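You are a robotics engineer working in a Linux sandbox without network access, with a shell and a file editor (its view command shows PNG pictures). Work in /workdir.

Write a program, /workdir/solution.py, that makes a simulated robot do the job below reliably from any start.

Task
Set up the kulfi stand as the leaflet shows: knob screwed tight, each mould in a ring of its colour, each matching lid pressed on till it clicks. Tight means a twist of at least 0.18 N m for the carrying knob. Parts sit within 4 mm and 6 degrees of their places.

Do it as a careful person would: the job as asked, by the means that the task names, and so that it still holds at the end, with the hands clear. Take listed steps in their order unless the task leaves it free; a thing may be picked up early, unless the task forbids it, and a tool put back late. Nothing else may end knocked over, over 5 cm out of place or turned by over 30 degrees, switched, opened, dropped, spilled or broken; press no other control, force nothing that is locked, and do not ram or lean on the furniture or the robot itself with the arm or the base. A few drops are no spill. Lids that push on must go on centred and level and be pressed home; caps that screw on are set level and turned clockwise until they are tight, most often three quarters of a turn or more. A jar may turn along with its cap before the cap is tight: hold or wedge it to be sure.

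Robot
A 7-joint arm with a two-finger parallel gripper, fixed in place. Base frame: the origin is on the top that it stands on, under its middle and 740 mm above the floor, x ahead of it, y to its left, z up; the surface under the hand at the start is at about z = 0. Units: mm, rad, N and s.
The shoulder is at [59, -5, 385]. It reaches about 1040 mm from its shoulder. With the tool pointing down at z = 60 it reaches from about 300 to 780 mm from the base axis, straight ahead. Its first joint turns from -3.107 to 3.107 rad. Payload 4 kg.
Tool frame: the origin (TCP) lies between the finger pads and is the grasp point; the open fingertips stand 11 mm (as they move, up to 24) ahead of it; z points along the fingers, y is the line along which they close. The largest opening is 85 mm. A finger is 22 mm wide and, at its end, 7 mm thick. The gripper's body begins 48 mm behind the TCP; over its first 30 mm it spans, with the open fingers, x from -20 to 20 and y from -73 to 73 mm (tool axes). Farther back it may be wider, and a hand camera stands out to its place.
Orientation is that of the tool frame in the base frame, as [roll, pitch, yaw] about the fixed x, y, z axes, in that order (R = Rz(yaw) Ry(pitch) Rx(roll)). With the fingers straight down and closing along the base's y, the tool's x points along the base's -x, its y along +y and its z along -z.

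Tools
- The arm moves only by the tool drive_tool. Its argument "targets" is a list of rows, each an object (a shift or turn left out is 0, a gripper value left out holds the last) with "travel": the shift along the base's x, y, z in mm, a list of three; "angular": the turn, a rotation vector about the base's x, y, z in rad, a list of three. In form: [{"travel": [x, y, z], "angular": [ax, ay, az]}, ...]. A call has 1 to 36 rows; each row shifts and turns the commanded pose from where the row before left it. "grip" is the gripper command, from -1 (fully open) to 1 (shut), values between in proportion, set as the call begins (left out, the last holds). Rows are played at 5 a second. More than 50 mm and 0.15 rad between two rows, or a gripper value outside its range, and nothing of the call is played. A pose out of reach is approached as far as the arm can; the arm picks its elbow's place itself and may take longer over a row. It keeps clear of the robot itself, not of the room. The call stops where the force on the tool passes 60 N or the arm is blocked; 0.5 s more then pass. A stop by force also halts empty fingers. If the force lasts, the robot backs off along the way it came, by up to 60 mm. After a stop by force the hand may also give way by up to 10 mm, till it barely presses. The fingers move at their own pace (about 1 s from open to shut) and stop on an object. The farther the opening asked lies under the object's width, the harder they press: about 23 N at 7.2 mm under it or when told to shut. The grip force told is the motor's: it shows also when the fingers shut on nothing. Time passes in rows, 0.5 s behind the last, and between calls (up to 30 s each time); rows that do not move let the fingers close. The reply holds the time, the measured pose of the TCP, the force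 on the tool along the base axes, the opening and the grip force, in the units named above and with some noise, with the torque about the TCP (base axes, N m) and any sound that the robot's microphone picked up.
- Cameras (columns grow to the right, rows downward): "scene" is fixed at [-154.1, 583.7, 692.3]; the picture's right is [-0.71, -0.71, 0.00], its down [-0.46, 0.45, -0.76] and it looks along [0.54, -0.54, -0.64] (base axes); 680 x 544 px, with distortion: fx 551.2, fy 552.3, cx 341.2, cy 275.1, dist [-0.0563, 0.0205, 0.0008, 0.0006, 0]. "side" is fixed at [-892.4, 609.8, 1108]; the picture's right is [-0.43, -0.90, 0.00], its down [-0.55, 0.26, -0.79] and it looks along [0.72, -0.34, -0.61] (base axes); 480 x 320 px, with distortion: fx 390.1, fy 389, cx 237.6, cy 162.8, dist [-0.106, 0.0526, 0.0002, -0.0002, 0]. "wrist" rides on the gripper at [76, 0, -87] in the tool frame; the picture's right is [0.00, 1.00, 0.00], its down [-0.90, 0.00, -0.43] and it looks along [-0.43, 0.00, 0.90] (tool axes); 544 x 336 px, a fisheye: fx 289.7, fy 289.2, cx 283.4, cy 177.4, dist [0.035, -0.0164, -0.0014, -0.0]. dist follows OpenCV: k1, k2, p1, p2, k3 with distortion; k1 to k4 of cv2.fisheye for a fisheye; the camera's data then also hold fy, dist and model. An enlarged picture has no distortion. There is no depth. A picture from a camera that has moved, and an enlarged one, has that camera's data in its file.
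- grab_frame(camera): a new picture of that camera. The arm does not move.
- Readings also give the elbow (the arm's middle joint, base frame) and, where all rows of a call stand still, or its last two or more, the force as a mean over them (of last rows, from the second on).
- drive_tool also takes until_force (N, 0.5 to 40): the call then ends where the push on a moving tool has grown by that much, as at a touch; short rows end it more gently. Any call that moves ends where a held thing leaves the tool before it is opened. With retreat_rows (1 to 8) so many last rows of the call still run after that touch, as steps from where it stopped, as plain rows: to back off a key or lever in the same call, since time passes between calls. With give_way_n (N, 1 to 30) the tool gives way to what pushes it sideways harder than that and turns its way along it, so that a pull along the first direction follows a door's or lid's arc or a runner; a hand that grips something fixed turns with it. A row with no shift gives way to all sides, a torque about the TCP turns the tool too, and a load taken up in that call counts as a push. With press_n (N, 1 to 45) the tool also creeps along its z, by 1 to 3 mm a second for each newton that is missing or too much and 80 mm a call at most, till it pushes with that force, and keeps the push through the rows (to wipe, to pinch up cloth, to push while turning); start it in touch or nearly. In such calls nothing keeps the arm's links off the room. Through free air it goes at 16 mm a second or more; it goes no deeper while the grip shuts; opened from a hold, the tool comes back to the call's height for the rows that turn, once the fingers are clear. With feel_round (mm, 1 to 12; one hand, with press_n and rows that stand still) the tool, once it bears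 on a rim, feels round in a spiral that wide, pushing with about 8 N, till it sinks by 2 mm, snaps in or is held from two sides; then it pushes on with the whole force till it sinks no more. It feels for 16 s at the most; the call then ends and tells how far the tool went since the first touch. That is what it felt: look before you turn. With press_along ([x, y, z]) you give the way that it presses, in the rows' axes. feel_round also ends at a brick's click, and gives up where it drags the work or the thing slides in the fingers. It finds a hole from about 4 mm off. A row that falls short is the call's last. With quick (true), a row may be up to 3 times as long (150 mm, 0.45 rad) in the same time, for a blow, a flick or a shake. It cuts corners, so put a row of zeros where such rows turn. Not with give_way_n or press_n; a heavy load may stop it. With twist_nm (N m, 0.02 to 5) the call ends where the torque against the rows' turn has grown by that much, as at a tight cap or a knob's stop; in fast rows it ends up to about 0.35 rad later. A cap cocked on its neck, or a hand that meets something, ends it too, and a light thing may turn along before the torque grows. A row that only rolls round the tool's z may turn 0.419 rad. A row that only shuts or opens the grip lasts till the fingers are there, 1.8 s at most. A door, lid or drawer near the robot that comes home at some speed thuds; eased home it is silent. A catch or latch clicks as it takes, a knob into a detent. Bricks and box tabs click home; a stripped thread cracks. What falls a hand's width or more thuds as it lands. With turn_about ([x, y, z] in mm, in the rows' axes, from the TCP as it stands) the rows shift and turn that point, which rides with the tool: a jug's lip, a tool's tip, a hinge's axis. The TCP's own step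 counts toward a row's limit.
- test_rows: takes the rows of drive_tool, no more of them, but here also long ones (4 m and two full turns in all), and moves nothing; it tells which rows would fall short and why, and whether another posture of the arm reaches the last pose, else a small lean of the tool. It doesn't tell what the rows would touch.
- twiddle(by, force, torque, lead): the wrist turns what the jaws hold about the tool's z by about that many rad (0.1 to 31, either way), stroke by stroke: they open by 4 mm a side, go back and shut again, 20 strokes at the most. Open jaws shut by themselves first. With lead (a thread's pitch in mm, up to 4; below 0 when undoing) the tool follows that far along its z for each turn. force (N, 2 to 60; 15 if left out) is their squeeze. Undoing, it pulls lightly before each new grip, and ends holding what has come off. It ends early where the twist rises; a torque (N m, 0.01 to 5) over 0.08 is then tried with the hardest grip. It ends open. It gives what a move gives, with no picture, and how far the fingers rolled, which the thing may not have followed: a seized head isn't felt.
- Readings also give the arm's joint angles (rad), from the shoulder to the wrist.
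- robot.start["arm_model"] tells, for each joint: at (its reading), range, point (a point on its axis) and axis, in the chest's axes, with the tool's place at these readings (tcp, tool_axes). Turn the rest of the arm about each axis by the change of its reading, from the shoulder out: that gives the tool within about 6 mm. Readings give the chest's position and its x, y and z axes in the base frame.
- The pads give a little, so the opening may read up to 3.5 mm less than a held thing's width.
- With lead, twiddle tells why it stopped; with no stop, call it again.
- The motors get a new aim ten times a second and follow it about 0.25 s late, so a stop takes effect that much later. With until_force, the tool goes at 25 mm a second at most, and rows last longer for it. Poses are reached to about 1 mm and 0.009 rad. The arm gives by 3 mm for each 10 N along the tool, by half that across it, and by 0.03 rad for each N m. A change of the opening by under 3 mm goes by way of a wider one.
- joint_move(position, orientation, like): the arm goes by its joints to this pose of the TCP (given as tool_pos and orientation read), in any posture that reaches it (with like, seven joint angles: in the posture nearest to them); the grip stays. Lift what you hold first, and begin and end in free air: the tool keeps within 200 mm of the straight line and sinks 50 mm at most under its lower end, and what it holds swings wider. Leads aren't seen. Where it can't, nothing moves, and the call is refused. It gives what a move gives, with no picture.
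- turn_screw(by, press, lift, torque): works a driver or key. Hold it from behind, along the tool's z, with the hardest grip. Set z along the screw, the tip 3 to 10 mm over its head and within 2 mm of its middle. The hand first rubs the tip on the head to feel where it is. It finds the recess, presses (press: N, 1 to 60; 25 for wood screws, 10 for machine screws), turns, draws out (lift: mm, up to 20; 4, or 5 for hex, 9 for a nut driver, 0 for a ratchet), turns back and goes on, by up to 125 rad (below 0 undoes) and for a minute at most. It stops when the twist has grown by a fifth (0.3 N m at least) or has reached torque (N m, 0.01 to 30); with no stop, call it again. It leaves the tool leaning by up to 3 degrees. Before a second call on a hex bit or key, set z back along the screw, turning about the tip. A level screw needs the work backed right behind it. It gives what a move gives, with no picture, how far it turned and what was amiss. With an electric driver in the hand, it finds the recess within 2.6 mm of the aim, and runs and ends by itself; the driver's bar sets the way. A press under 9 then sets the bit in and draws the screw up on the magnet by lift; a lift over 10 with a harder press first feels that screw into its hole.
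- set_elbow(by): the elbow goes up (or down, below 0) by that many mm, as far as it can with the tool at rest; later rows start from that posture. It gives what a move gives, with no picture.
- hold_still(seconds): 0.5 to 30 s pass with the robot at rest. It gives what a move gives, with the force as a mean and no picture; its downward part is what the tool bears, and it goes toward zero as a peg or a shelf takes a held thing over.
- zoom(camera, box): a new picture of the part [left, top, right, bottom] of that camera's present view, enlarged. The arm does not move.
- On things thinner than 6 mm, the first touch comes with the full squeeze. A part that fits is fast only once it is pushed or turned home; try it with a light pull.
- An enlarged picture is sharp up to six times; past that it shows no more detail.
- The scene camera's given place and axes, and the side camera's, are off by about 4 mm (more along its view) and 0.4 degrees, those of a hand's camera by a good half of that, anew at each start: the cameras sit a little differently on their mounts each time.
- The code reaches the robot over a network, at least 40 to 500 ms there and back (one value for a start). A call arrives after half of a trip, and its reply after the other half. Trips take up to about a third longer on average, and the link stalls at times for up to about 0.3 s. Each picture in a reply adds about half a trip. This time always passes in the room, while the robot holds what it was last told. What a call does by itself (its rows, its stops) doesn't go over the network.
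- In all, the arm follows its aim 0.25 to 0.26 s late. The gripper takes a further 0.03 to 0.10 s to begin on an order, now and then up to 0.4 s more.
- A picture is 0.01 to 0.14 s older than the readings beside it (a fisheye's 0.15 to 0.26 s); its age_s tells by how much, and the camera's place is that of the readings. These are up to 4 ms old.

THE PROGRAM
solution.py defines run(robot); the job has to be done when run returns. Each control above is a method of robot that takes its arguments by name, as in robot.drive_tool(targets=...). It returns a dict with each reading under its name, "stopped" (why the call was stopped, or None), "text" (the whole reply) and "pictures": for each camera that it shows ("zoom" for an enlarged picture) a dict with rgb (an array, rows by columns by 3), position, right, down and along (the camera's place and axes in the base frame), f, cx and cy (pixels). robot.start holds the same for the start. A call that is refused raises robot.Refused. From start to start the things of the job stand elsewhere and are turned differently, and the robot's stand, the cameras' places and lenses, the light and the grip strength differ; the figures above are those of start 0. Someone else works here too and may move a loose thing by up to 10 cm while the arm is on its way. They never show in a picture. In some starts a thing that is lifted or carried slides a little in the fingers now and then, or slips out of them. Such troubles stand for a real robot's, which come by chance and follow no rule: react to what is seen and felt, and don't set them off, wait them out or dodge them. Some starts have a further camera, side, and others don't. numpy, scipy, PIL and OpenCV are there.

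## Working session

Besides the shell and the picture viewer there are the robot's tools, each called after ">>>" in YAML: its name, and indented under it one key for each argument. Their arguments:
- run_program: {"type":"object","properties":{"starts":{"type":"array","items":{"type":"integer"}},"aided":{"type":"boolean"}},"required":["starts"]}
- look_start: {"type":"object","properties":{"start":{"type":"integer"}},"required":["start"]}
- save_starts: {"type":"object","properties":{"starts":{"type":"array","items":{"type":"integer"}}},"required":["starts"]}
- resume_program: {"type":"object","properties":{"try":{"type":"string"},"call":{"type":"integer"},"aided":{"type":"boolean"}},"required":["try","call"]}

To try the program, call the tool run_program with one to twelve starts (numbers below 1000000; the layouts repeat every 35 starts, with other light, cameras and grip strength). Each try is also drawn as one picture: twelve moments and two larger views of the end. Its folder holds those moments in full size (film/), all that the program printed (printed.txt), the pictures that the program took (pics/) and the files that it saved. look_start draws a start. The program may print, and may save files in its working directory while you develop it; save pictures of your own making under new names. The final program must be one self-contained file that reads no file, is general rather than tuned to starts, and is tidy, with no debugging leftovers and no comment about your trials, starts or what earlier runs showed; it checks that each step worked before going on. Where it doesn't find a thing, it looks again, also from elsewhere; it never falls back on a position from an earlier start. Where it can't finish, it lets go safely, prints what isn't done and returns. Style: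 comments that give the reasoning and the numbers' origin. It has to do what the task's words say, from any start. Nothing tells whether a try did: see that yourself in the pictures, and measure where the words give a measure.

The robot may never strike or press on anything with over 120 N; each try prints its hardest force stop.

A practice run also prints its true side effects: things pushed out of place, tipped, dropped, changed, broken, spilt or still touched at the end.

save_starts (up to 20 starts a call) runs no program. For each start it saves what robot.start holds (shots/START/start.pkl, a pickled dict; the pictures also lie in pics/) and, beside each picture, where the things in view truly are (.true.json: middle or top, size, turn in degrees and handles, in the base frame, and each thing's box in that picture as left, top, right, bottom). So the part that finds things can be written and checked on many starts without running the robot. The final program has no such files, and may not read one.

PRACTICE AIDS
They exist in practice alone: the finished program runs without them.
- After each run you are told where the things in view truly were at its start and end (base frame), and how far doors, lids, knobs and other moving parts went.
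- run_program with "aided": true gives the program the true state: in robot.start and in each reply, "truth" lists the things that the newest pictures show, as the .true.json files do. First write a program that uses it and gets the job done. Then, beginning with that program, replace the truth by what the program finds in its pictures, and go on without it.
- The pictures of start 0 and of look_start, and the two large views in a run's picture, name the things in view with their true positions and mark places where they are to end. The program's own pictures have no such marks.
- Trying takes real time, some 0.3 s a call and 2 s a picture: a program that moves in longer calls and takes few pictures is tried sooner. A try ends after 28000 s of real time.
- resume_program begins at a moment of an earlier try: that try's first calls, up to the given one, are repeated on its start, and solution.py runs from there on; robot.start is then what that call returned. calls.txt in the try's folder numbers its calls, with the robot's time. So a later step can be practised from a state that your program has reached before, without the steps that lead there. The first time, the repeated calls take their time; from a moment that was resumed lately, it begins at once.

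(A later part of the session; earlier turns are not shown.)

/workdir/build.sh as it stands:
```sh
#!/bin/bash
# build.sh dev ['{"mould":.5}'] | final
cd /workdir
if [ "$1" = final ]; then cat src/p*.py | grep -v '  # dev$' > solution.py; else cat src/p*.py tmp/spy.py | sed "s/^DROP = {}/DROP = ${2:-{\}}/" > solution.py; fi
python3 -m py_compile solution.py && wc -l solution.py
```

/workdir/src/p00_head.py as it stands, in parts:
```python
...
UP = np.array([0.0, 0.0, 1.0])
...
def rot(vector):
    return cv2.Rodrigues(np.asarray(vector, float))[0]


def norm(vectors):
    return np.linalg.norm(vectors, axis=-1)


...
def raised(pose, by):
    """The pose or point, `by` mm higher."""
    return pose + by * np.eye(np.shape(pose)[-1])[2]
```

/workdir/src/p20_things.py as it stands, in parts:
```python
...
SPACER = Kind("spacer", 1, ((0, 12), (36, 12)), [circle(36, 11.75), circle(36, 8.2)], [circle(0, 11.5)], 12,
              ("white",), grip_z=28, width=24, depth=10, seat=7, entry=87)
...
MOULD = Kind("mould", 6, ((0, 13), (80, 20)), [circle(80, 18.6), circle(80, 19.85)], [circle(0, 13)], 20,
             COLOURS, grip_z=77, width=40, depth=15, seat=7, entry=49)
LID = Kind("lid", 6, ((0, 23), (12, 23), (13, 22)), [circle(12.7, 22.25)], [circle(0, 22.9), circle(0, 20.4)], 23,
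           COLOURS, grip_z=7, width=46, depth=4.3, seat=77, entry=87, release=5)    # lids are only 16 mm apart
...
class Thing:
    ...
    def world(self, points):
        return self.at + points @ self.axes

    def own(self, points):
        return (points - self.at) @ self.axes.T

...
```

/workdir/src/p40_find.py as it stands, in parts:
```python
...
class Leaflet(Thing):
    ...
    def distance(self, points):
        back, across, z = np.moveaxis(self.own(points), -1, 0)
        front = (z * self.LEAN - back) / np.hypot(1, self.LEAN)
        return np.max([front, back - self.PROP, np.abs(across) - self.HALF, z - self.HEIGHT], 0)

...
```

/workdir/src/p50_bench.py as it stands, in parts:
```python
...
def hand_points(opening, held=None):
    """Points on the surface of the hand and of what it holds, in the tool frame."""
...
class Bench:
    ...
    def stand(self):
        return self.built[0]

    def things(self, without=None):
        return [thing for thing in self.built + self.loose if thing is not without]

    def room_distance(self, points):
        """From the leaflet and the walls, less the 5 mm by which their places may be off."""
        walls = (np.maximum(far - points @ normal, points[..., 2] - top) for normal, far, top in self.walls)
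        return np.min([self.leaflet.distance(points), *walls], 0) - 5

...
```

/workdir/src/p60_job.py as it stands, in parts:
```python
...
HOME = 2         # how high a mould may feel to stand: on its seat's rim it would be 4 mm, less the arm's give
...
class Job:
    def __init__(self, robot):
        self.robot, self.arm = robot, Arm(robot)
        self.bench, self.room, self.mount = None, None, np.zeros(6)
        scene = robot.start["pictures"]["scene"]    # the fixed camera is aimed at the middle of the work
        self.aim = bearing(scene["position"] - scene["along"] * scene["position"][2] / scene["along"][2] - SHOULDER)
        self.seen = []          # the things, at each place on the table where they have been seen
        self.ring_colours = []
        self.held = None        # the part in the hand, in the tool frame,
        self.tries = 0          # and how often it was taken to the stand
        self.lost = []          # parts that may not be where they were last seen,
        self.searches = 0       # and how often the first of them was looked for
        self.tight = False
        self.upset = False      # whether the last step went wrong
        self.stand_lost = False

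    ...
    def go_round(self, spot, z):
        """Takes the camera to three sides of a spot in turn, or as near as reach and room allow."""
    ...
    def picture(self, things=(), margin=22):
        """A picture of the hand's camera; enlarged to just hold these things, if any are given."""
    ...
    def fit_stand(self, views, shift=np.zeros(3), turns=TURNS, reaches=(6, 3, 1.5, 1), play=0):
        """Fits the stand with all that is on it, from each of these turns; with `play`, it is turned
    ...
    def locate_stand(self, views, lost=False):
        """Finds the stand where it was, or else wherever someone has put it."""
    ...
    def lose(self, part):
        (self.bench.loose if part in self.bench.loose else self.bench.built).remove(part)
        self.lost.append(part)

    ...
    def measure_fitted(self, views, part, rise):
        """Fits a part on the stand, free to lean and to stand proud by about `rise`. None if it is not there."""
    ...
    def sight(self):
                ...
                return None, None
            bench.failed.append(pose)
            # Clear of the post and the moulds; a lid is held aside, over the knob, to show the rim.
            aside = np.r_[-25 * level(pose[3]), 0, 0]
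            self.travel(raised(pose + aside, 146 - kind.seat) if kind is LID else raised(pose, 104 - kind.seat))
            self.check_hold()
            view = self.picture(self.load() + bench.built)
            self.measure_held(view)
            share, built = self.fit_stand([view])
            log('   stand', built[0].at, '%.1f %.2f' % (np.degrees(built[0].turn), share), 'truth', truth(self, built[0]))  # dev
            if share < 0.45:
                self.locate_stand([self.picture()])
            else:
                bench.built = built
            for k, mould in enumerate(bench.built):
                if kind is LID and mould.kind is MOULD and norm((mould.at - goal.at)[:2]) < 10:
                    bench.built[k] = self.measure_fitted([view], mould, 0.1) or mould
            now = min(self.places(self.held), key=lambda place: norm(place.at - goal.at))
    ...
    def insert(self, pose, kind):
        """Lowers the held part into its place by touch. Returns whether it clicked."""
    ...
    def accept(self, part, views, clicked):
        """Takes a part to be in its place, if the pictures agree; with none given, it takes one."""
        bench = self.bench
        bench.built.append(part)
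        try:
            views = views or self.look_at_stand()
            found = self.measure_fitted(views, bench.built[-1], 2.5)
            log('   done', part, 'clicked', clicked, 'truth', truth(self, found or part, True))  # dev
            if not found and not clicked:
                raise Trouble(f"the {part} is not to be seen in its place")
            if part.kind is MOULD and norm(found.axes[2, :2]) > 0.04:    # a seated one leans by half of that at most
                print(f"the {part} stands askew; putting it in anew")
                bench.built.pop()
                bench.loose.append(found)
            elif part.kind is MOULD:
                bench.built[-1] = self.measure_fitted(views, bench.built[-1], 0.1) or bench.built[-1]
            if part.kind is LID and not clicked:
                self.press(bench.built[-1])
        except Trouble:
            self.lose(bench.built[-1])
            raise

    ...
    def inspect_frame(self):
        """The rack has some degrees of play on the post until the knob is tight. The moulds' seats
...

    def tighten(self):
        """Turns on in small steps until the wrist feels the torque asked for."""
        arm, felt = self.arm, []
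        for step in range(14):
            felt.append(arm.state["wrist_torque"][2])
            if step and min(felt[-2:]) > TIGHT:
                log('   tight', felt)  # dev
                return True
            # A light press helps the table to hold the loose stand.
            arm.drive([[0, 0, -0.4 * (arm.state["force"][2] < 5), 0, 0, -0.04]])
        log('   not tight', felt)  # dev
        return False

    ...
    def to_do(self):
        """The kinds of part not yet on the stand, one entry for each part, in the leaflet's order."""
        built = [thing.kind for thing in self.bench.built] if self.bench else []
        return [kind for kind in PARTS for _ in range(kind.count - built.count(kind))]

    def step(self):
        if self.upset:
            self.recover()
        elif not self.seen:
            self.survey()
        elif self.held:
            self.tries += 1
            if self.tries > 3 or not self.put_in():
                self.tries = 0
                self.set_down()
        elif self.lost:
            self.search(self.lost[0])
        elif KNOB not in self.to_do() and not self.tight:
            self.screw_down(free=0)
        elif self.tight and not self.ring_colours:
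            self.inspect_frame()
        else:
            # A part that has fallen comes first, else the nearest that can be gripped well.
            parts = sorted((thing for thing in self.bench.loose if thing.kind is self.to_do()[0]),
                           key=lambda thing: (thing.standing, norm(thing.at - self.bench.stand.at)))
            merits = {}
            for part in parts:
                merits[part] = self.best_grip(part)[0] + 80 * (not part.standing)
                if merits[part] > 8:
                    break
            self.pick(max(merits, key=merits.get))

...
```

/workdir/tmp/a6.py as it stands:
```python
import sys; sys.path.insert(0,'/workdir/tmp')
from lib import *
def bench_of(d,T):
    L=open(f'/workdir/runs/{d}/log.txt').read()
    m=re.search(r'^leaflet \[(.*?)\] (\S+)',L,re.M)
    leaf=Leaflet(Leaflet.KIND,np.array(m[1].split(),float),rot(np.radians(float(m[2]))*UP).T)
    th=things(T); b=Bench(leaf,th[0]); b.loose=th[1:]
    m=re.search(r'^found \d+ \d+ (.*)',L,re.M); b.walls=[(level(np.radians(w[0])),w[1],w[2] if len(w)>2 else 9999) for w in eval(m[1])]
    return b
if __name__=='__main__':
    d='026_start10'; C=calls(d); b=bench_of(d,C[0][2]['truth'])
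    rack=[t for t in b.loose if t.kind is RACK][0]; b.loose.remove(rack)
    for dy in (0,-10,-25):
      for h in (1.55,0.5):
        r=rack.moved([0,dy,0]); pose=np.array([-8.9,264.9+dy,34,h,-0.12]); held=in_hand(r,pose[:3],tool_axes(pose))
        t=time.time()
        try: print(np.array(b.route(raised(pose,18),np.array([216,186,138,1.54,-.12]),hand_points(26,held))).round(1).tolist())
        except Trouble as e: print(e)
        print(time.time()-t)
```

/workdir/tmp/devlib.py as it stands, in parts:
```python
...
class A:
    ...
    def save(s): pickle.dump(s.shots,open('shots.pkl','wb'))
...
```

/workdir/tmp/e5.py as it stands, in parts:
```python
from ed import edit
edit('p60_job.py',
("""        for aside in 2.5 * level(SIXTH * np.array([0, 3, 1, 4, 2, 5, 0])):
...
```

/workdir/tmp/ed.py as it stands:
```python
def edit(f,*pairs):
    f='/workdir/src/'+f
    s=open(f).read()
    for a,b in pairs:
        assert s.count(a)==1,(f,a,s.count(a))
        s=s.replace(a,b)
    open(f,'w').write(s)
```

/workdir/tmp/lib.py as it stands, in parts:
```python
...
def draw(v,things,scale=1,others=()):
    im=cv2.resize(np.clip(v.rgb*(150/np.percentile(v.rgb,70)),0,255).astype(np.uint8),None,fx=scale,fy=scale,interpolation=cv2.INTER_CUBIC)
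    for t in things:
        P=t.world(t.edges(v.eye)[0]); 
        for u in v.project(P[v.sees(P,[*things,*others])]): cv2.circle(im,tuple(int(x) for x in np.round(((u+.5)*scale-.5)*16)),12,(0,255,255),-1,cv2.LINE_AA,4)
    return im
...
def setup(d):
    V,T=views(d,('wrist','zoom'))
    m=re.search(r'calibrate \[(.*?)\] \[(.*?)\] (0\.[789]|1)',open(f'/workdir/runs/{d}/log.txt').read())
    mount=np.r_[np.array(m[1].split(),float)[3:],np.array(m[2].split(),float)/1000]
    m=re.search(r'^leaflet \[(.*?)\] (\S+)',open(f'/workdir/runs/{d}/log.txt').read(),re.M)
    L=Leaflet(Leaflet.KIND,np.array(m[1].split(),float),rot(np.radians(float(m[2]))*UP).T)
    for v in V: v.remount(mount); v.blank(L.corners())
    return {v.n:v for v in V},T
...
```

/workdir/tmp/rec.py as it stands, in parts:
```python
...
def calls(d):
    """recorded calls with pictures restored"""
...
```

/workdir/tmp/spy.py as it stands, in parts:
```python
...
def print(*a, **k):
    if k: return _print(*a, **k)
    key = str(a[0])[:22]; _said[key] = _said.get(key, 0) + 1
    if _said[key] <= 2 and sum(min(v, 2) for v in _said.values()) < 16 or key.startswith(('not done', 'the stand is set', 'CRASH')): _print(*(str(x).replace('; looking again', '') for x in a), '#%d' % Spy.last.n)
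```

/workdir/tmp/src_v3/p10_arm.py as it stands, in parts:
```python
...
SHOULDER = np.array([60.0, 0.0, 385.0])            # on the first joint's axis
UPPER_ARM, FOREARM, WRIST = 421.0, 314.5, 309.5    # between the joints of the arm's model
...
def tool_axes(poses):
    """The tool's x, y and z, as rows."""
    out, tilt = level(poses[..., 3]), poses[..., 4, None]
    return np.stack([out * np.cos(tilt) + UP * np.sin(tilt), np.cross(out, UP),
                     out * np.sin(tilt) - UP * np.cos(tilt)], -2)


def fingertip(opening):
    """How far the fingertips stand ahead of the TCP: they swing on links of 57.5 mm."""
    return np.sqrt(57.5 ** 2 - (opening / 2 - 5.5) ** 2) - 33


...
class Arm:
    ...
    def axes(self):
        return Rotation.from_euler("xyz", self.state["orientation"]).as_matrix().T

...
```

```bash
cd /workdir/tmp && python3 - <<'E'
from ed import edit
edit('p60_job.py',
('''        self.tight = False
        self.upset''','''        self.tight = False
        self.inspections = 3    # how often at most the moulds are still to be inspected
        self.upset'''),
('''            if part.kind is MOULD and norm(found.axes[2, :2]) > 0.04:    # a seated one leans by half of that at most
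                print(f"the {part} stands askew; putting it in anew")
                bench.built.pop()
                bench.loose.append(found)
            elif part.kind is MOULD:
                bench.built[-1] = self.measure_fitted(views, bench.built[-1], 0.1) or bench.built[-1]
            if part.kind is LID and not clicked:''','''            if part.kind is LID and not clicked:'''),
('''    def tighten(self):''','''    def inspect_moulds(self):
        """One picture does not show whether a mould's foot is on its seat's rim; three do.
        Such a mould is to be put in anew."""
        bench = self.bench
        views = [self.picture(bench.built) for _ in self.go_round(bench.stand.at, 215)]
        self.locate_stand(views)
        self.inspections -= 1
        for mould in [thing for thing in bench.built if thing.kind is MOULD]:
            found = self.measure_fitted(views, mould, 2.5)
            if not found:
                self.lose(mould)
            elif found.at[2] > MOULD.seat + HOME or norm(found.axes[2, :2]) > 0.06:    # seated, it leans 0.03
                print(f"the {mould} stands askew; putting it in anew")
                bench.built.remove(mould)
                bench.loose.append(found)
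        if MOULD not in self.to_do():
            self.inspections = 0

    def tighten(self):'''),
('''            self.inspect_frame()
        else:''','''            self.inspect_frame()
        elif self.to_do()[0] is LID and self.inspections:
            self.inspect_moulds()
        else:'''),
('''            share, built = self.fit_stand([view])
''','''            share, built = self.fit_stand([view])
'''))
E
cd .. && ./build.sh dev
```

```text
1876 solution.py
```

>>> run_program:
  starts: [4,9,15,17,18,19,20,21]
  aided: true

```text
start 4: the program ran to its end; ended at 702 s after 371 calls; force stops 0; side effects: none; picture: runs/029_start4/film.png
truly, at the start (base frame, mm): kulfi stand middle [432.0, -156.0, 44.0], turned -45.0 degrees; spacer tube middle [561.0, -208.0, 18.0], turned 72.0 degrees; ring rack middle [294.0, 25.0, 15.0], turned -43.0 degrees; kulfi mould middle [738.0, -339.0, 40.0], turned 67.0 degrees; kulfi mould middle [487.0, -16.0, 40.0], turned 26.0 degrees; kulfi mould middle [606.0, -278.0, 40.0], turned 67.0 degrees; kulfi mould middle [368.0, -409.0, 40.0], turned 126.0 degrees; kulfi mould middle [674.0, -209.0, 40.0], turned 2.0 degrees; kulfi mould middle [720.0, -142.0, 40.0], turned -139.0 degrees; carrying knob middle [383.0, 105.0, 29.0], turned 149.0 degrees; mould lid middle [324.0, -265.0, 7.0], turned 34.0 degrees; mould lid middle [487.0, -348.0, 7.0], turned -90.0 degrees; mould lid middle [637.0, -376.0, 7.0], turned -161.0 degrees; mould lid middle [549.0, -431.0, 7.0], turned 147.0 degrees; mould lid middle [518.0, -252.0, 7.0], turned 70.0 degrees; mould lid middle [800.0, -220.0, 7.0], turned 6.0 degrees
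truly, at the end (base frame, mm): kulfi stand middle [432.0, -156.0, 44.0], turned -45.0 degrees; spacer tube middle [431.0, -155.0, 25.0], turned 71.0 degrees; ring rack middle [432.0, -156.0, 58.0], turned -45.0 degrees; kulfi mould middle [389.0, -112.0, 47.0], turned 52.0 degrees; kulfi mould middle [370.0, -171.0, 47.0], turned 22.0 degrees; kulfi mould middle [448.0, -95.0, 47.0], turned 65.0 degrees; kulfi mould middle [474.0, -200.0, 47.0], turned 71.0 degrees; kulfi mould middle [491.0, -139.0, 47.0], turned 117.0 degrees; kulfi mould middle [416.0, -214.0, 47.0], turned -176.0 degrees; carrying knob middle [431.0, -155.0, 101.0], turned 122.0 degrees; mould lid middle [474.0, -200.0, 84.0], turned -29.0 degrees; mould lid middle [491.0, -139.0, 84.0], turned -145.0 degrees; mould lid middle [416.0, -214.0, 84.0], turned -9.0 degrees; mould lid middle [389.0, -112.0, 84.0], turned -153.0 degrees; mould lid middle [370.0, -171.0, 84.0], turned 153.0 degrees; mould lid middle [448.0, -95.0, 84.0], turned -37.0 degrees
the stand is set up #371

start 9: the program ran to its end; ended at 756 s after 385 calls; force stops 0; side effects: none; picture: runs/029_start9/film.png
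truly, at the start (base frame, mm): kulfi stand middle [446.0, -62.0, 44.0], turned -46.0 degrees; spacer tube middle [698.0, 13.0, 18.0], turned -7.0 degrees; ring rack middle [255.0, 106.0, 15.0], turned -29.0 degrees; kulfi mould middle [546.0, -181.0, 40.0], turned 82.0 degrees; kulfi mould middle [777.0, 122.0, 40.0], turned 41.0 degrees; kulfi mould middle [622.0, -156.0, 40.0], turned -102.0 degrees; kulfi mould middle [648.0, -369.0, 40.0], turned 166.0 degrees; kulfi mould middle [795.0, -150.0, 40.0], turned 170.0 degrees; kulfi mould middle [599.0, 42.0, 40.0], turned -81.0 degrees; carrying knob middle [446.0, 157.0, 29.0], turned -46.0 degrees; mould lid middle [370.0, -224.0, 7.0], turned -158.0 degrees; mould lid middle [680.0, -101.0, 7.0], turned 119.0 degrees; mould lid middle [685.0, -214.0, 7.0], turned 38.0 degrees; mould lid middle [597.0, -244.0, 7.0], turned 153.0 degrees; mould lid middle [429.0, -391.0, 7.0], turned 167.0 degrees; mould lid middle [452.0, -273.0, 7.0], turned 84.0 degrees
truly, at the end (base frame, mm): kulfi stand middle [441.0, -61.0, 44.0], turned -45.0 degrees; spacer tube middle [441.0, -61.0, 25.0], turned -12.0 degrees; ring rack middle [441.0, -61.0, 58.0], turned -46.0 degrees; kulfi mould middle [397.0, -17.0, 47.0], turned 116.0 degrees; kulfi mould middle [381.0, -76.0, 47.0], turned 63.0 degrees; kulfi mould middle [458.0, -1.0, 47.0], turned -155.0 degrees; kulfi mould middle [485.0, -105.0, 47.0], turned -35.0 degrees; kulfi mould middle [501.0, -45.0, 47.0], turned 25.0 degrees; kulfi mould middle [424.0, -121.0, 47.0], turned -83.0 degrees; carrying knob middle [441.0, -61.0, 101.0], turned -62.0 degrees; mould lid middle [485.0, -105.0, 84.0], turned -84.0 degrees; mould lid middle [381.0, -76.0, 84.0], turned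 167.0 degrees; mould lid middle [424.0, -121.0, 84.0], turned 105.0 degrees; mould lid middle [397.0, -17.0, 84.0], turned 69.0 degrees; mould lid middle [501.0, -45.0, 84.0], turned 94.0 degrees; mould lid middle [458.0, -1.0, 84.0], turned -158.0 degrees
the stand is set up #385

start 15: the program ran to its end; ended at 786 s after 395 calls; force stops 0; side effects: none; picture: runs/029_start15/film.png
truly, at the start (base frame, mm): kulfi stand middle [363.0, 302.0, 44.0], turned 2.0 degrees; spacer tube middle [521.0, 536.0, 18.0], turned -82.0 degrees; ring rack middle [120.0, 287.0, 15.0], turned 9.0 degrees; kulfi mould middle [601.0, 72.0, 40.0], turned -9.0 degrees; kulfi mould middle [656.0, 374.0, 40.0], turned 11.0 degrees; kulfi mould middle [629.0, 511.0, 40.0], turned 47.0 degrees; kulfi mould middle [487.0, 464.0, 40.0], turned -39.0 degrees; kulfi mould middle [651.0, 582.0, 40.0], turned 116.0 degrees; kulfi mould middle [521.0, 589.0, 40.0], turned 79.0 degrees; carrying knob middle [398.0, 446.0, 29.0], turned 70.0 degrees; mould lid middle [264.0, 172.0, 7.0], turned 176.0 degrees; mould lid middle [588.0, 269.0, 7.0], turned -124.0 degrees; mould lid middle [682.0, 147.0, 7.0], turned 166.0 degrees; mould lid middle [506.0, 63.0, 7.0], turned 115.0 degrees; mould lid middle [511.0, 319.0, 7.0], turned -22.0 degrees; mould lid middle [518.0, 167.0, 7.0], turned 102.0 degrees
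truly, at the end (base frame, mm): kulfi stand middle [363.0, 302.0, 44.0], turned 2.0 degrees; spacer tube middle [362.0, 302.0, 25.0], turned -79.0 degrees; ring rack middle [362.0, 302.0, 58.0], turned 2.0 degrees; kulfi mould middle [424.0, 305.0, 47.0], turned 54.0 degrees; kulfi mould middle [390.0, 357.0, 47.0], turned 11.0 degrees; kulfi mould middle [395.0, 250.0, 47.0], turned 57.0 degrees; kulfi mould middle [299.0, 300.0, 47.0], turned -6.0 degrees; kulfi mould middle [333.0, 247.0, 47.0], turned 69.0 degrees; kulfi mould middle [330.0, 355.0, 47.0], turned 79.0 degrees; carrying knob middle [362.0, 302.0, 101.0], turned 51.0 degrees; mould lid middle [424.0, 305.0, 84.0], turned 101.0 degrees; mould lid middle [390.0, 357.0, 84.0], turned -66.0 degrees; mould lid middle [395.0, 250.0, 84.0], turned 175.0 degrees; mould lid middle [299.0, 300.0, 84.0], turned -51.0 degrees; mould lid middle [333.0, 247.0, 84.0], turned -112.0 degrees; mould lid middle [330.0, 355.0, 84.0], turned 42.0 degrees
the stand is set up #395

start 17: the program ran to its end; ended at 761 s after 347 calls; force stops 0; side effects: none; picture: runs/029_start17/film.png
truly, at the start (base frame, mm): kulfi stand middle [490.0, -62.0, 44.0], turned -47.0 degrees; spacer tube middle [748.0, -155.0, 18.0], turned -97.0 degrees; ring rack middle [253.0, 84.0, 15.0], turned -5.0 degrees; kulfi mould middle [778.0, -19.0, 40.0], turned -159.0 degrees; kulfi mould middle [572.0, -231.0, 40.0], turned 55.0 degrees; kulfi mould middle [549.0, 133.0, 40.0], turned -112.0 degrees; kulfi mould middle [611.0, -129.0, 40.0], turned -165.0 degrees; kulfi mould middle [847.0, -52.0, 40.0], turned 107.0 degrees; kulfi mould middle [655.0, -30.0, 40.0], turned -138.0 degrees; carrying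 knob middle [716.0, -56.0, 29.0], turned 48.0 degrees; mould lid middle [355.0, -167.0, 7.0], turned -47.0 degrees; mould lid middle [426.0, -237.0, 7.0], turned -102.0 degrees; mould lid middle [850.0, -157.0, 7.0], turned -132.0 degrees; mould lid middle [588.0, -408.0, 7.0], turned -73.0 degrees; mould lid middle [517.0, -328.0, 7.0], turned -83.0 degrees; mould lid middle [676.0, -233.0, 7.0], turned 132.0 degrees
truly, at the end (base frame, mm): kulfi stand middle [488.0, -61.0, 44.0], turned -46.0 degrees; spacer tube middle [487.0, -61.0, 25.0], turned -101.0 degrees; ring rack middle [487.0, -61.0, 58.0], turned 14.0 degrees; kulfi mould middle [546.0, -46.0, 47.0], turned -133.0 degrees; kulfi mould middle [505.0, -1.0, 47.0], turned 59.0 degrees; kulfi mould middle [444.0, -15.0, 47.0], turned -84.0 degrees; kulfi mould middle [428.0, -75.0, 47.0], turned -178.0 degrees; kulfi mould middle [469.0, -120.0, 47.0], turned -180.0 degrees; kulfi mould middle [531.0, -105.0, 47.0], turned -88.0 degrees; carrying knob middle [487.0, -61.0, 101.0], turned 28.0 degrees; mould lid middle [428.0, -75.0, 84.0], turned -59.0 degrees; mould lid middle [505.0, -1.0, 84.0], turned -76.0 degrees; mould lid middle [444.0, -15.0, 84.0], turned -131.0 degrees; mould lid middle [546.0, -46.0, 84.0], turned -168.0 degrees; mould lid middle [469.0, -120.0, 84.0], turned -79.0 degrees; mould lid middle [531.0, -105.0, 84.0], turned 155.0 degrees
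the stand is set up #347

start 18: the program ran to its end; ended at 709 s after 393 calls; force stops 0; side effects: none; picture: runs/029_start18/film.png
truly, at the start (base frame, mm): kulfi stand middle [396.0, 21.0, 44.0], turned -45.0 degrees; spacer tube middle [624.0, 46.0, 18.0], turned -35.0 degrees; ring rack middle [248.0, 190.0, 15.0], turned -39.0 degrees; kulfi mould middle [442.0, -343.0, 40.0], turned -140.0 degrees; kulfi mould middle [436.0, -129.0, 40.0], turned -49.0 degrees; kulfi mould middle [817.0, -60.0, 40.0], turned 89.0 degrees; kulfi mould middle [628.0, -118.0, 40.0], turned 10.0 degrees; kulfi mould middle [733.0, 42.0, 40.0], turned 52.0 degrees; kulfi mould middle [732.0, -143.0, 40.0], turned 100.0 degrees; carrying knob middle [309.0, 304.0, 29.0], turned -118.0 degrees; mould lid middle [321.0, -209.0, 7.0], turned -88.0 degrees; mould lid middle [262.0, -95.0, 7.0], turned -63.0 degrees; mould lid middle [350.0, -117.0, 7.0], turned -160.0 degrees; mould lid middle [455.0, -228.0, 7.0], turned -58.0 degrees; mould lid middle [556.0, -57.0, 7.0], turned 95.0 degrees; mould lid middle [725.0, -51.0, 7.0], turned -46.0 degrees
truly, at the end (base frame, mm): kulfi stand middle [395.0, 19.0, 44.0], turned -46.0 degrees; spacer tube middle [394.0, 20.0, 25.0], turned -34.0 degrees; ring rack middle [394.0, 20.0, 58.0], turned -47.0 degrees; kulfi mould middle [352.0, 64.0, 47.0], turned -118.0 degrees; kulfi mould middle [455.0, 34.0, 47.0], turned -117.0 degrees; kulfi mould middle [377.0, -40.0, 47.0], turned -175.0 degrees; kulfi mould middle [438.0, -26.0, 47.0], turned 73.0 degrees; kulfi mould middle [335.0, 5.0, 47.0], turned -30.0 degrees; kulfi mould middle [412.0, 78.0, 47.0], turned 111.0 degrees; carrying knob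 middle [395.0, 20.0, 101.0], turned -137.0 degrees; mould lid middle [438.0, -26.0, 84.0], turned -151.0 degrees; mould lid middle [335.0, 5.0, 84.0], turned -29.0 degrees; mould lid middle [412.0, 78.0, 84.0], turned 175.0 degrees; mould lid middle [352.0, 64.0, 84.0], turned 150.0 degrees; mould lid middle [455.0, 34.0, 84.0], turned 68.0 degrees; mould lid middle [377.0, -40.0, 84.0], turned -41.0 degrees
the stand is set up #393

start 19: the program ran to its end; ended at 381 s after 166 calls; force stops 0; side effects: none; picture: runs/029_start19/film.png
truly, at the start (base frame, mm): kulfi stand middle [470.0, -64.0, 44.0], turned -45.0 degrees; spacer tube middle [791.0, 98.0, 18.0], turned -52.0 degrees; ring rack middle [316.0, 121.0, 15.0], turned -17.0 degrees; kulfi mould middle [754.0, -95.0, 40.0], turned 119.0 degrees; kulfi mould middle [645.0, -130.0, 40.0], turned 4.0 degrees; kulfi mould middle [704.0, -287.0, 40.0], turned 50.0 degrees; kulfi mould middle [817.0, -150.0, 40.0], turned 72.0 degrees; kulfi mould middle [678.0, -25.0, 40.0], turned -117.0 degrees; kulfi mould middle [510.0, 79.0, 40.0], turned 126.0 degrees; carrying knob middle [581.0, 43.0, 29.0], turned 150.0 degrees; mould lid middle [527.0, -219.0, 7.0], turned -6.0 degrees; mould lid middle [582.0, -287.0, 7.0], turned -31.0 degrees; mould lid middle [705.0, -196.0, 7.0], turned -126.0 degrees; mould lid middle [401.0, -369.0, 7.0], turned 92.0 degrees; mould lid middle [412.0, -182.0, 7.0], turned -136.0 degrees; mould lid middle [759.0, 30.0, 7.0], turned -82.0 degrees
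truly, at the end (base frame, mm): kulfi stand middle [470.0, -64.0, 44.0], turned -45.0 degrees; spacer tube middle [791.0, 98.0, 18.0], turned -52.0 degrees; ring rack middle [316.0, 121.0, 15.0], turned -17.0 degrees; kulfi mould middle [754.0, -95.0, 40.0], turned 119.0 degrees; kulfi mould middle [645.0, -130.0, 40.0], turned 4.0 degrees; kulfi mould middle [704.0, -287.0, 40.0], turned 50.0 degrees; kulfi mould middle [817.0, -150.0, 40.0], turned 72.0 degrees; kulfi mould middle [678.0, -25.0, 40.0], turned -117.0 degrees; kulfi mould middle [510.0, 79.0, 40.0], turned 126.0 degrees; carrying knob middle [581.0, 43.0, 29.0], turned 150.0 degrees; mould lid middle [527.0, -219.0, 7.0], turned -6.0 degrees; mould lid middle [582.0, -287.0, 7.0], turned -31.0 degrees; mould lid middle [705.0, -196.0, 7.0], turned -126.0 degrees; mould lid middle [401.0, -369.0, 7.0], turned 92.0 degrees; mould lid middle [412.0, -182.0, 7.0], turned -136.0 degrees; mould lid middle [759.0, 30.0, 7.0], turned -82.0 degrees
there is no room to grip the white spacer #28
there is no room to grip the white spacer #43
not done: spacer, rack, knob, mould, mould, mould, mould, mould, mould, lid, lid, lid, lid, lid, lid, tightening the knob #166

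start 20: the program ran to its end; ended at 722 s after 382 calls; force stops 0; side effects: none; picture: runs/029_start20/film.png
truly, at the start (base frame, mm): kulfi stand middle [492.0, -86.0, 44.0], turned -135.0 degrees; spacer tube middle [749.0, -176.0, 18.0], turned 73.0 degrees; ring rack middle [376.0, 139.0, 15.0], turned -7.0 degrees; kulfi mould middle [664.0, -226.0, 40.0], turned -16.0 degrees; kulfi mould middle [387.0, -228.0, 40.0], turned 148.0 degrees; kulfi mould middle [727.0, -56.0, 40.0], turned 66.0 degrees; kulfi mould middle [645.0, -20.0, 40.0], turned -44.0 degrees; kulfi mould middle [764.0, 11.0, 40.0], turned 82.0 degrees; kulfi mould middle [869.0, -48.0, 40.0], turned -123.0 degrees; carrying knob middle [581.0, 77.0, 29.0], turned 155.0 degrees; mould lid middle [549.0, -213.0, 7.0], turned -56.0 degrees; mould lid middle [443.0, -312.0, 7.0], turned -118.0 degrees; mould lid middle [680.0, -361.0, 7.0], turned -4.0 degrees; mould lid middle [616.0, -408.0, 7.0], turned 162.0 degrees; mould lid middle [779.0, -240.0, 7.0], turned 135.0 degrees; mould lid middle [634.0, -140.0, 7.0], turned -86.0 degrees
truly, at the end (base frame, mm): kulfi stand middle [491.0, -85.0, 44.0], turned -134.0 degrees; spacer tube middle [492.0, -85.0, 25.0], turned 77.0 degrees; ring rack middle [492.0, -85.0, 58.0], turned -14.0 degrees; kulfi mould middle [551.0, -100.0, 47.0], turned -66.0 degrees; kulfi mould middle [534.0, -40.0, 47.0], turned 135.0 degrees; kulfi mould middle [509.0, -144.0, 47.0], turned 39.0 degrees; kulfi mould middle [431.0, -70.0, 47.0], turned -120.0 degrees; kulfi mould middle [448.0, -130.0, 47.0], turned -146.0 degrees; kulfi mould middle [475.0, -24.0, 47.0], turned -134.0 degrees; carrying knob middle [492.0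, -85.0, 101.0], turned 143.0 degrees; mould lid middle [551.0, -100.0, 84.0], turned -165.0 degrees; mould lid middle [448.0, -130.0, 84.0], turned -108.0 degrees; mould lid middle [509.0, -144.0, 84.0], turned -119.0 degrees; mould lid middle [431.0, -70.0, 84.0], turned 173.0 degrees; mould lid middle [534.0, -40.0, 84.0], turned 60.0 degrees; mould lid middle [475.0, -24.0, 84.0], turned -136.0 degrees
the yellow lid is not between the fingers #305
the stand is set up #382

start 21: the program ran to its end; ended at 620 s after 359 calls; force stops 0; side effects: none; picture: runs/029_start21/film.png
truly, at the start (base frame, mm): kulfi stand middle [514.0, -73.0, 44.0], turned -56.0 degrees; spacer tube middle [700.0, 13.0, 18.0], turned -118.0 degrees; ring rack middle [318.0, 115.0, 15.0], turned 168.0 degrees; kulfi mould middle [838.0, -48.0, 40.0], turned 133.0 degrees; kulfi mould middle [738.0, -171.0, 40.0], turned -117.0 degrees; kulfi mould middle [661.0, -124.0, 40.0], turned 29.0 degrees; kulfi mould middle [468.0, -231.0, 40.0], turned 134.0 degrees; kulfi mould middle [827.0, -215.0, 40.0], turned -21.0 degrees; kulfi mould middle [636.0, 47.0, 40.0], turned 86.0 degrees; carrying knob middle [675.0, -34.0, 29.0], turned 85.0 degrees; mould lid middle [754.0, -91.0, 7.0], turned -48.0 degrees; mould lid middle [912.0, -67.0, 7.0], turned 43.0 degrees; mould lid middle [587.0, -452.0, 7.0], turned -127.0 degrees; mould lid middle [437.0, -299.0, 7.0], turned 122.0 degrees; mould lid middle [605.0, -199.0, 7.0], turned -29.0 degrees; mould lid middle [657.0, -306.0, 7.0], turned -78.0 degrees
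truly, at the end (base frame, mm): kulfi stand middle [514.0, -72.0, 44.0], turned -56.0 degrees; spacer tube middle [513.0, -72.0, 25.0], turned -122.0 degrees; ring rack middle [514.0, -72.0, 58.0], turned -177.0 degrees; kulfi mould middle [451.0, -75.0, 47.0], turned 137.0 degrees; kulfi mould middle [485.0, -128.0, 47.0], turned -165.0 degrees; kulfi mould middle [479.0, -21.0, 47.0], turned 29.0 degrees; kulfi mould middle [575.0, -68.0, 47.0], turned 65.0 degrees; kulfi mould middle [542.0, -17.0, 47.0], turned -90.0 degrees; kulfi mould middle [547.0, -124.0, 47.0], turned 143.0 degrees; carrying knob middle [514.0, -72.0, 101.0], turned 71.0 degrees; mould lid middle [575.0, -68.0, 84.0], turned -85.0 degrees; mould lid middle [485.0, -128.0, 84.0], turned 39.0 degrees; mould lid middle [479.0, -21.0, 84.0], turned -107.0 degrees; mould lid middle [451.0, -75.0, 84.0], turned -121.0 degrees; mould lid middle [542.0, -17.0, 84.0], turned -43.0 degrees; mould lid middle [547.0, -124.0, 84.0], turned -149.0 degrees
the stand is set up #359
```

```bash
cd /workdir; grep -n "^found\|^leaflet\|^pick\|^nudge\|TROUBLE" runs/029_start19/log.txt | head -12 | cut -c1-220; for s in 4 9 15 17 18 20 21; do grep -h "^found\|^leaflet" runs/029_start$s/log.txt | tr '\n' ' '; echo; done
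```

```text
25:leaflet [536.36 192.48   0.  ] 43.61835974712042 stand [466.5  -58.96   0.  ]
71:found 17 15 [(-44, 747, 9999), (45, 751, 9999), (135, 511, 9999)]
74:pick white spacer [791.61  96.85   0.  ] merit -inf None
75:nudge white spacer [791.61  96.85  18.  ] None
76:TROUBLE there is no room to grip the white spacer
97:pick white spacer [790.14  97.75   0.  ] merit -inf None
98:nudge white spacer [790.14  97.75  18.  ] None
99:TROUBLE there is no room to grip the white spacer
120:pick white spacer [790.48  97.99   0.  ] merit -inf None
121:nudge white spacer [790.48  97.99  18.  ] None
122:TROUBLE there is no room to grip the white spacer
143:pick white spacer [790.37  98.03   0.  ] merit -inf None
leaflet [536.36  54.66   0.  ] 49.2987189533042 stand [ 431.04 -154.57    0.  ] found 16 15 [(-45, 795, 9999), (44, 651, 9999), (134, -12, 258)] 
leaflet [471.16 249.28   0.  ] 43.41795305074776 stand [446.08 -61.07   0.  ] found 19 15 [(-45, 747, 9999), (44, 751, 9999), (134, 143, 258)] 
leaflet [261.81 537.07   0.  ] 90.05642566789285 stand [365.22 302.82   0.  ] found 17 15 [(0, 751, 9999), (90, 747, 9999), (-179, 54, 258)] 
leaflet [546.89 204.98   0.  ] 43.527994126184936 stand [489.18 -60.62   0.  ] found 16 15 [(-44, 747, 9999), (45, 751, 9999), (135, 55, 258)] 
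leaflet [508.34 235.94   0.  ] 44.829006847743294 stand [399.3   21.61   0.  ] found 19 15 [(-45, 647, 9999), (44, 755, 9999), (134, 136, 258)] 
leaflet [543.01 192.69   0.  ] 40.62573751691127 stand [494.39 -81.8    0.  ] found 19 15 [(-44, 799, 9999), (45, 747, 9999), (135, 50, 258)] 
leaflet [600.76 155.22   0.  ] 45.09359516791619 stand [513.64 -72.73   0.  ] found 19 15 [(-44, 799, 9999), (45, 751, 9999), (135, 31, 258)] 
```

View /workdir/runs/029_start19/film.png

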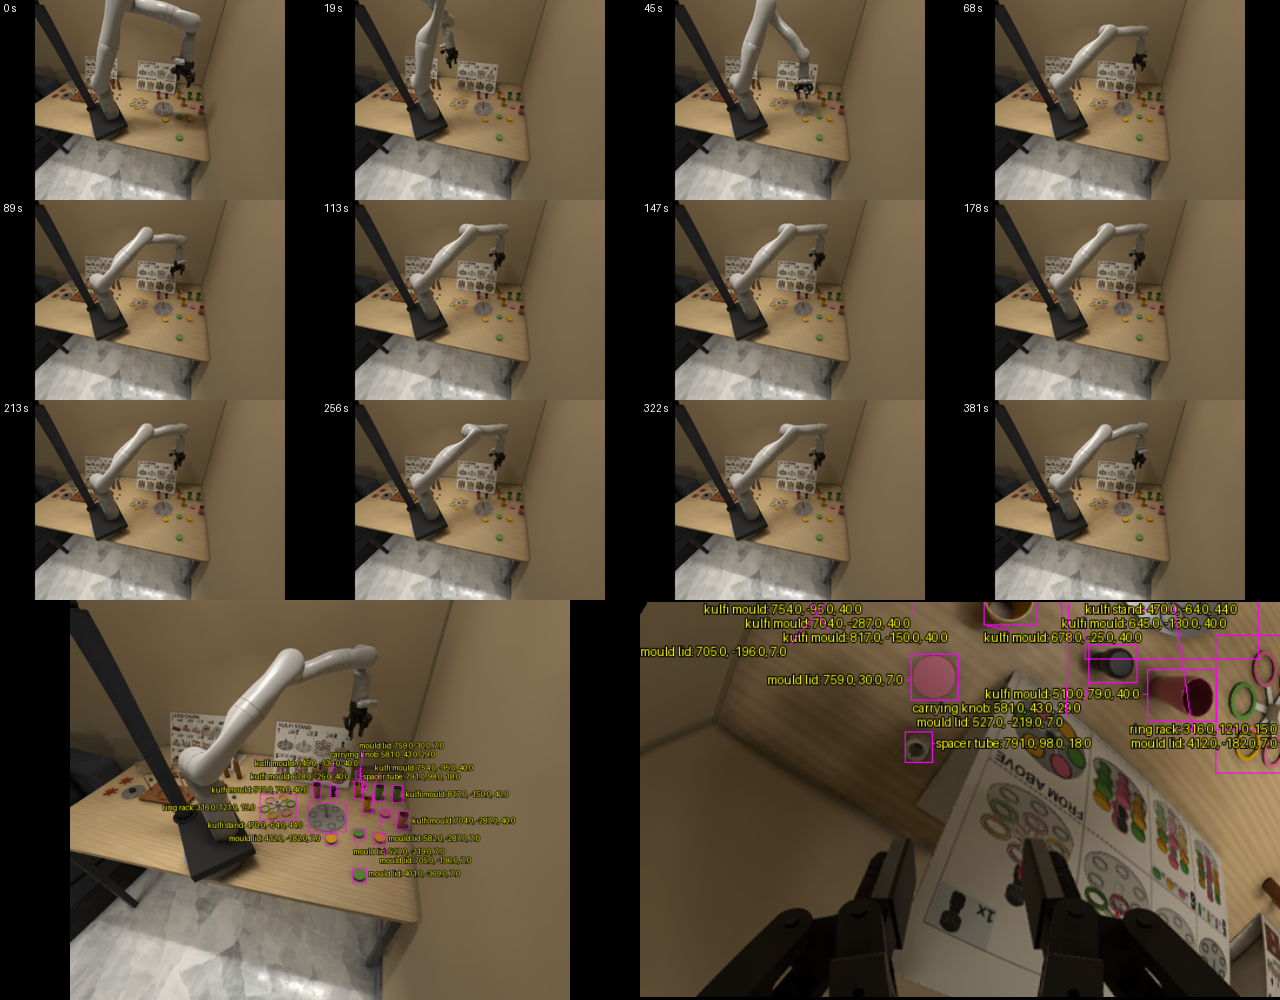

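```bash
cd /workdir && cat > tmp/a15.py <<'E'
import sys,os; sys.path.insert(0,'/workdir/tmp')
from a6 import *
d='029_start19'; C=calls(d); b=bench_of(d,C[0][2]['truth'])
sp=[t for t in b.loose if t.kind is SPACER][0]; print(b.leaflet.own(sp.at))
def axes3(h,t,r):
    A=tool_axes(np.array([0,0,0,h,t])); return rot(np.array([r,0,0]))@A
def gap(tcp,A,P):
    W=tcp+P@A
    return min(b.room_distance(W).min(), min(t.distance(W).min() for t in b.things(sp)), W[:,2].min()+5)
def span(tcp,A): return norm(tcp-WRIST*A[2]-SHOULDER)
for op in (42,34):
  P=hand_points(op)
  for r in (0,.1,-.1,.2,-.2,.3,-.3):
    best=[]
    for h in np.radians(np.arange(-180,180,4)):
        for t in np.arange(-.72,1.3,.06):
            A=axes3(h,t,r); tcp=sp.world(UP*28)+(10-fingertip(24))*A[2]
            if span(tcp,A)<725: best.append((round(gap(tcp,A,P),1),round(np.degrees(h)),round(t,2),round(span(tcp,A)),round(min(gap(raised(tcp,z),A,P) for z in (0,25,70,120,160)),1),round(min(gap(tcp-z*A[2],A,P) for z in (0,25,70,120,160)),1)))
    best.sort(reverse=True); print(op,r,[tuple(map(float,x)) for x in best[:3]])
E
python3 tmp/a15.py
```

```text
[ 119.17 -244.06    0.  ]
42 0 [(-4.0, 80.0, 0.96, 725.0, -4.0, -30.2), (-4.8, 76.0, 1.08, 716.0, -4.8, -21.8), (-5.3, 80.0, 0.9, 721.0, -5.3, -20.7)]
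42 0.1 [(-3.6, 84.0, 1.08, 723.0, -3.6, -31.8), (-4.2, 88.0, 0.9, 724.0, -4.2, -25.0), (-4.8, 84.0, 1.02, 717.0, -4.8, -23.2)]
42 -0.1 [(-3.6, 72.0, 1.02, 724.0, -3.6, -31.4), (-4.7, 72.0, 0.96, 720.0, -4.7, -24.7), (-5.5, -88.0, -0.72, 725.0, -5.5, -5.5)]
42 0.2 [(-3.3, 92.0, 1.02, 724.0, -3.3, -32.4), (-4.0, 96.0, 0.84, 721.0, -4.0, -16.8), (-4.7, 92.0, 0.96, 717.0, -4.7, -21.3)]
42 -0.2 [(-1.0, -68.0, -0.42, 724.0, -1.0, -1.0), (-2.9, -72.0, -0.48, 722.0, -2.9, -2.9), (-3.2, 64.0, 1.08, 721.0, -3.2, -28.7)]
42 0.3 [(-2.7, 100.0, 0.96, 724.0, -2.7, -30.4), (-3.1, 104.0, 0.78, 717.0, -3.1, -8.8), (-3.8, 96.0, 1.08, 721.0, -3.8, -29.0)]
42 -0.3 [(1.1, -64.0, -0.48, 716.0, 1.1, 1.1), (0.8, -60.0, -0.42, 718.0, 0.8, 0.8), (0.1, -68.0, -0.6, 722.0, 0.1, 0.1)]
34 0 [(-1.3, 80.0, 0.96, 725.0, -1.3, -30.2), (-1.9, 76.0, 1.08, 716.0, -1.9, -21.8), (-2.5, 80.0, 0.9, 721.0, -2.5, -20.7)]
34 0.1 [(-0.8, 84.0, 1.08, 723.0, -0.8, -31.8), (-1.6, 88.0, 0.9, 724.0, -1.6, -25.0), (-2.0, 84.0, 1.02, 717.0, -2.0, -23.2)]
34 -0.1 [(-0.7, 72.0, 1.02, 724.0, -0.7, -31.4), (-1.8, 72.0, 0.96, 720.0, -1.8, -24.7), (-2.6, 68.0, 1.08, 709.0, -2.6, -11.9)]
34 0.2 [(-0.7, 92.0, 1.02, 724.0, -0.7, -32.4), (-1.6, 96.0, 0.84, 721.0, -1.6, -16.8), (-2.0, 92.0, 0.96, 717.0, -2.0, -21.3)]
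34 -0.2 [(0.3, -68.0, -0.42, 724.0, 0.3, 0.3), (-0.3, 64.0, 1.08, 721.0, -0.3, -28.7), (-1.1, 64.0, 1.02, 718.0, -1.1, -24.3)]
34 0.3 [(-0.3, 100.0, 0.96, 724.0, -0.3, -30.4), (-1.6, 100.0, 0.9, 716.0, -1.6, -16.9), (-2.3, 96.0, 1.02, 713.0, -2.3, -18.5)]
34 -0.3 [(2.5, -64.0, -0.48, 716.0, 2.5, 2.5), (1.7, -68.0, -0.6, 722.0, 1.7, 1.7), (1.1, -72.0, -0.72, 725.0, 1.1, -10.9)]
```

```bash
cd /workdir && cat > tmp/a16.py <<'E'
import sys,os; sys.path.insert(0,'/workdir/tmp')
from a6 import *
from PIL import Image
d='029_start19'; V,T=setup(d); b=bench_of(d,calls(d)[0][2]['truth'])
W=[v for v in V.values() if v.model]
own=np.array([b.leaflet.own(v.eye) for v in W]); 
for v,o in zip(W,own): print(v.n,o.round(),end='; ')
order=np.argsort(-own[:,0]+0.3*own[:,1])[:4]
ims=[]
for k in order:
    v=W[k]; im=draw(v,[b.leaflet],scale=2); ims.append(im)
Image.fromarray(np.vstack([np.hstack(ims[:2]),np.hstack(ims[2:])])).resize((1632,1008)).save('tmp/v.png')
E
python3 tmp/a16.py
```

```text
2 [-512. -203.  417.]; 4 [-355. -187.  416.]; 6 [-221. -110.  416.]; 8 [-122.   13.  418.]; 10 [-82. 165. 418.]; 12 [-81. 234. 414.]; 14 [-93.  78. 417.]; 16 [-170.  -64.  416.]; 18 [-293. -163.  415.]; 20 [-182.  -74.  278.]; 23 [-178. -190.  237.]; 26 [-293. -159.  256.]; 32 [  13. -252.  360.]; 34 [ 131. -258.  346.]; 36 [  96. -141.  360.]; 47 [  13. -251.  360.]; 49 [ 128. -255.  346.]; 51 [  96. -140.  360.]; 62 [  11. -252.  359.]; 64 [ 131. -255.  347.]; 66 [  96. -139.  359.]; 77 [  12. -251.  358.]; 79 [ 130. -253.  349.]; 81 [  96. -140.  360.]; 92 [  11. -250.  359.]; 94 [ 133. -255.  347.]; 96 [  96. -140.  360.]; 108 [  13. -251.  358.]; 110 [ 131. -252.  347.]; 112 [  95. -140.  360.]; 123 [  11. -253.  360.]; 125 [ 131. -252.  347.]; 127 [  96. -140.  360.]; 138 [  12. -250.  360.];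 140 [ 131. -254.  346.]; 142 [  96. -140.  360.]; 153 [  12. -250.  356.]; 155 [ 131. -254.  349.]; 157 [  96. -139.  359.]; 
```

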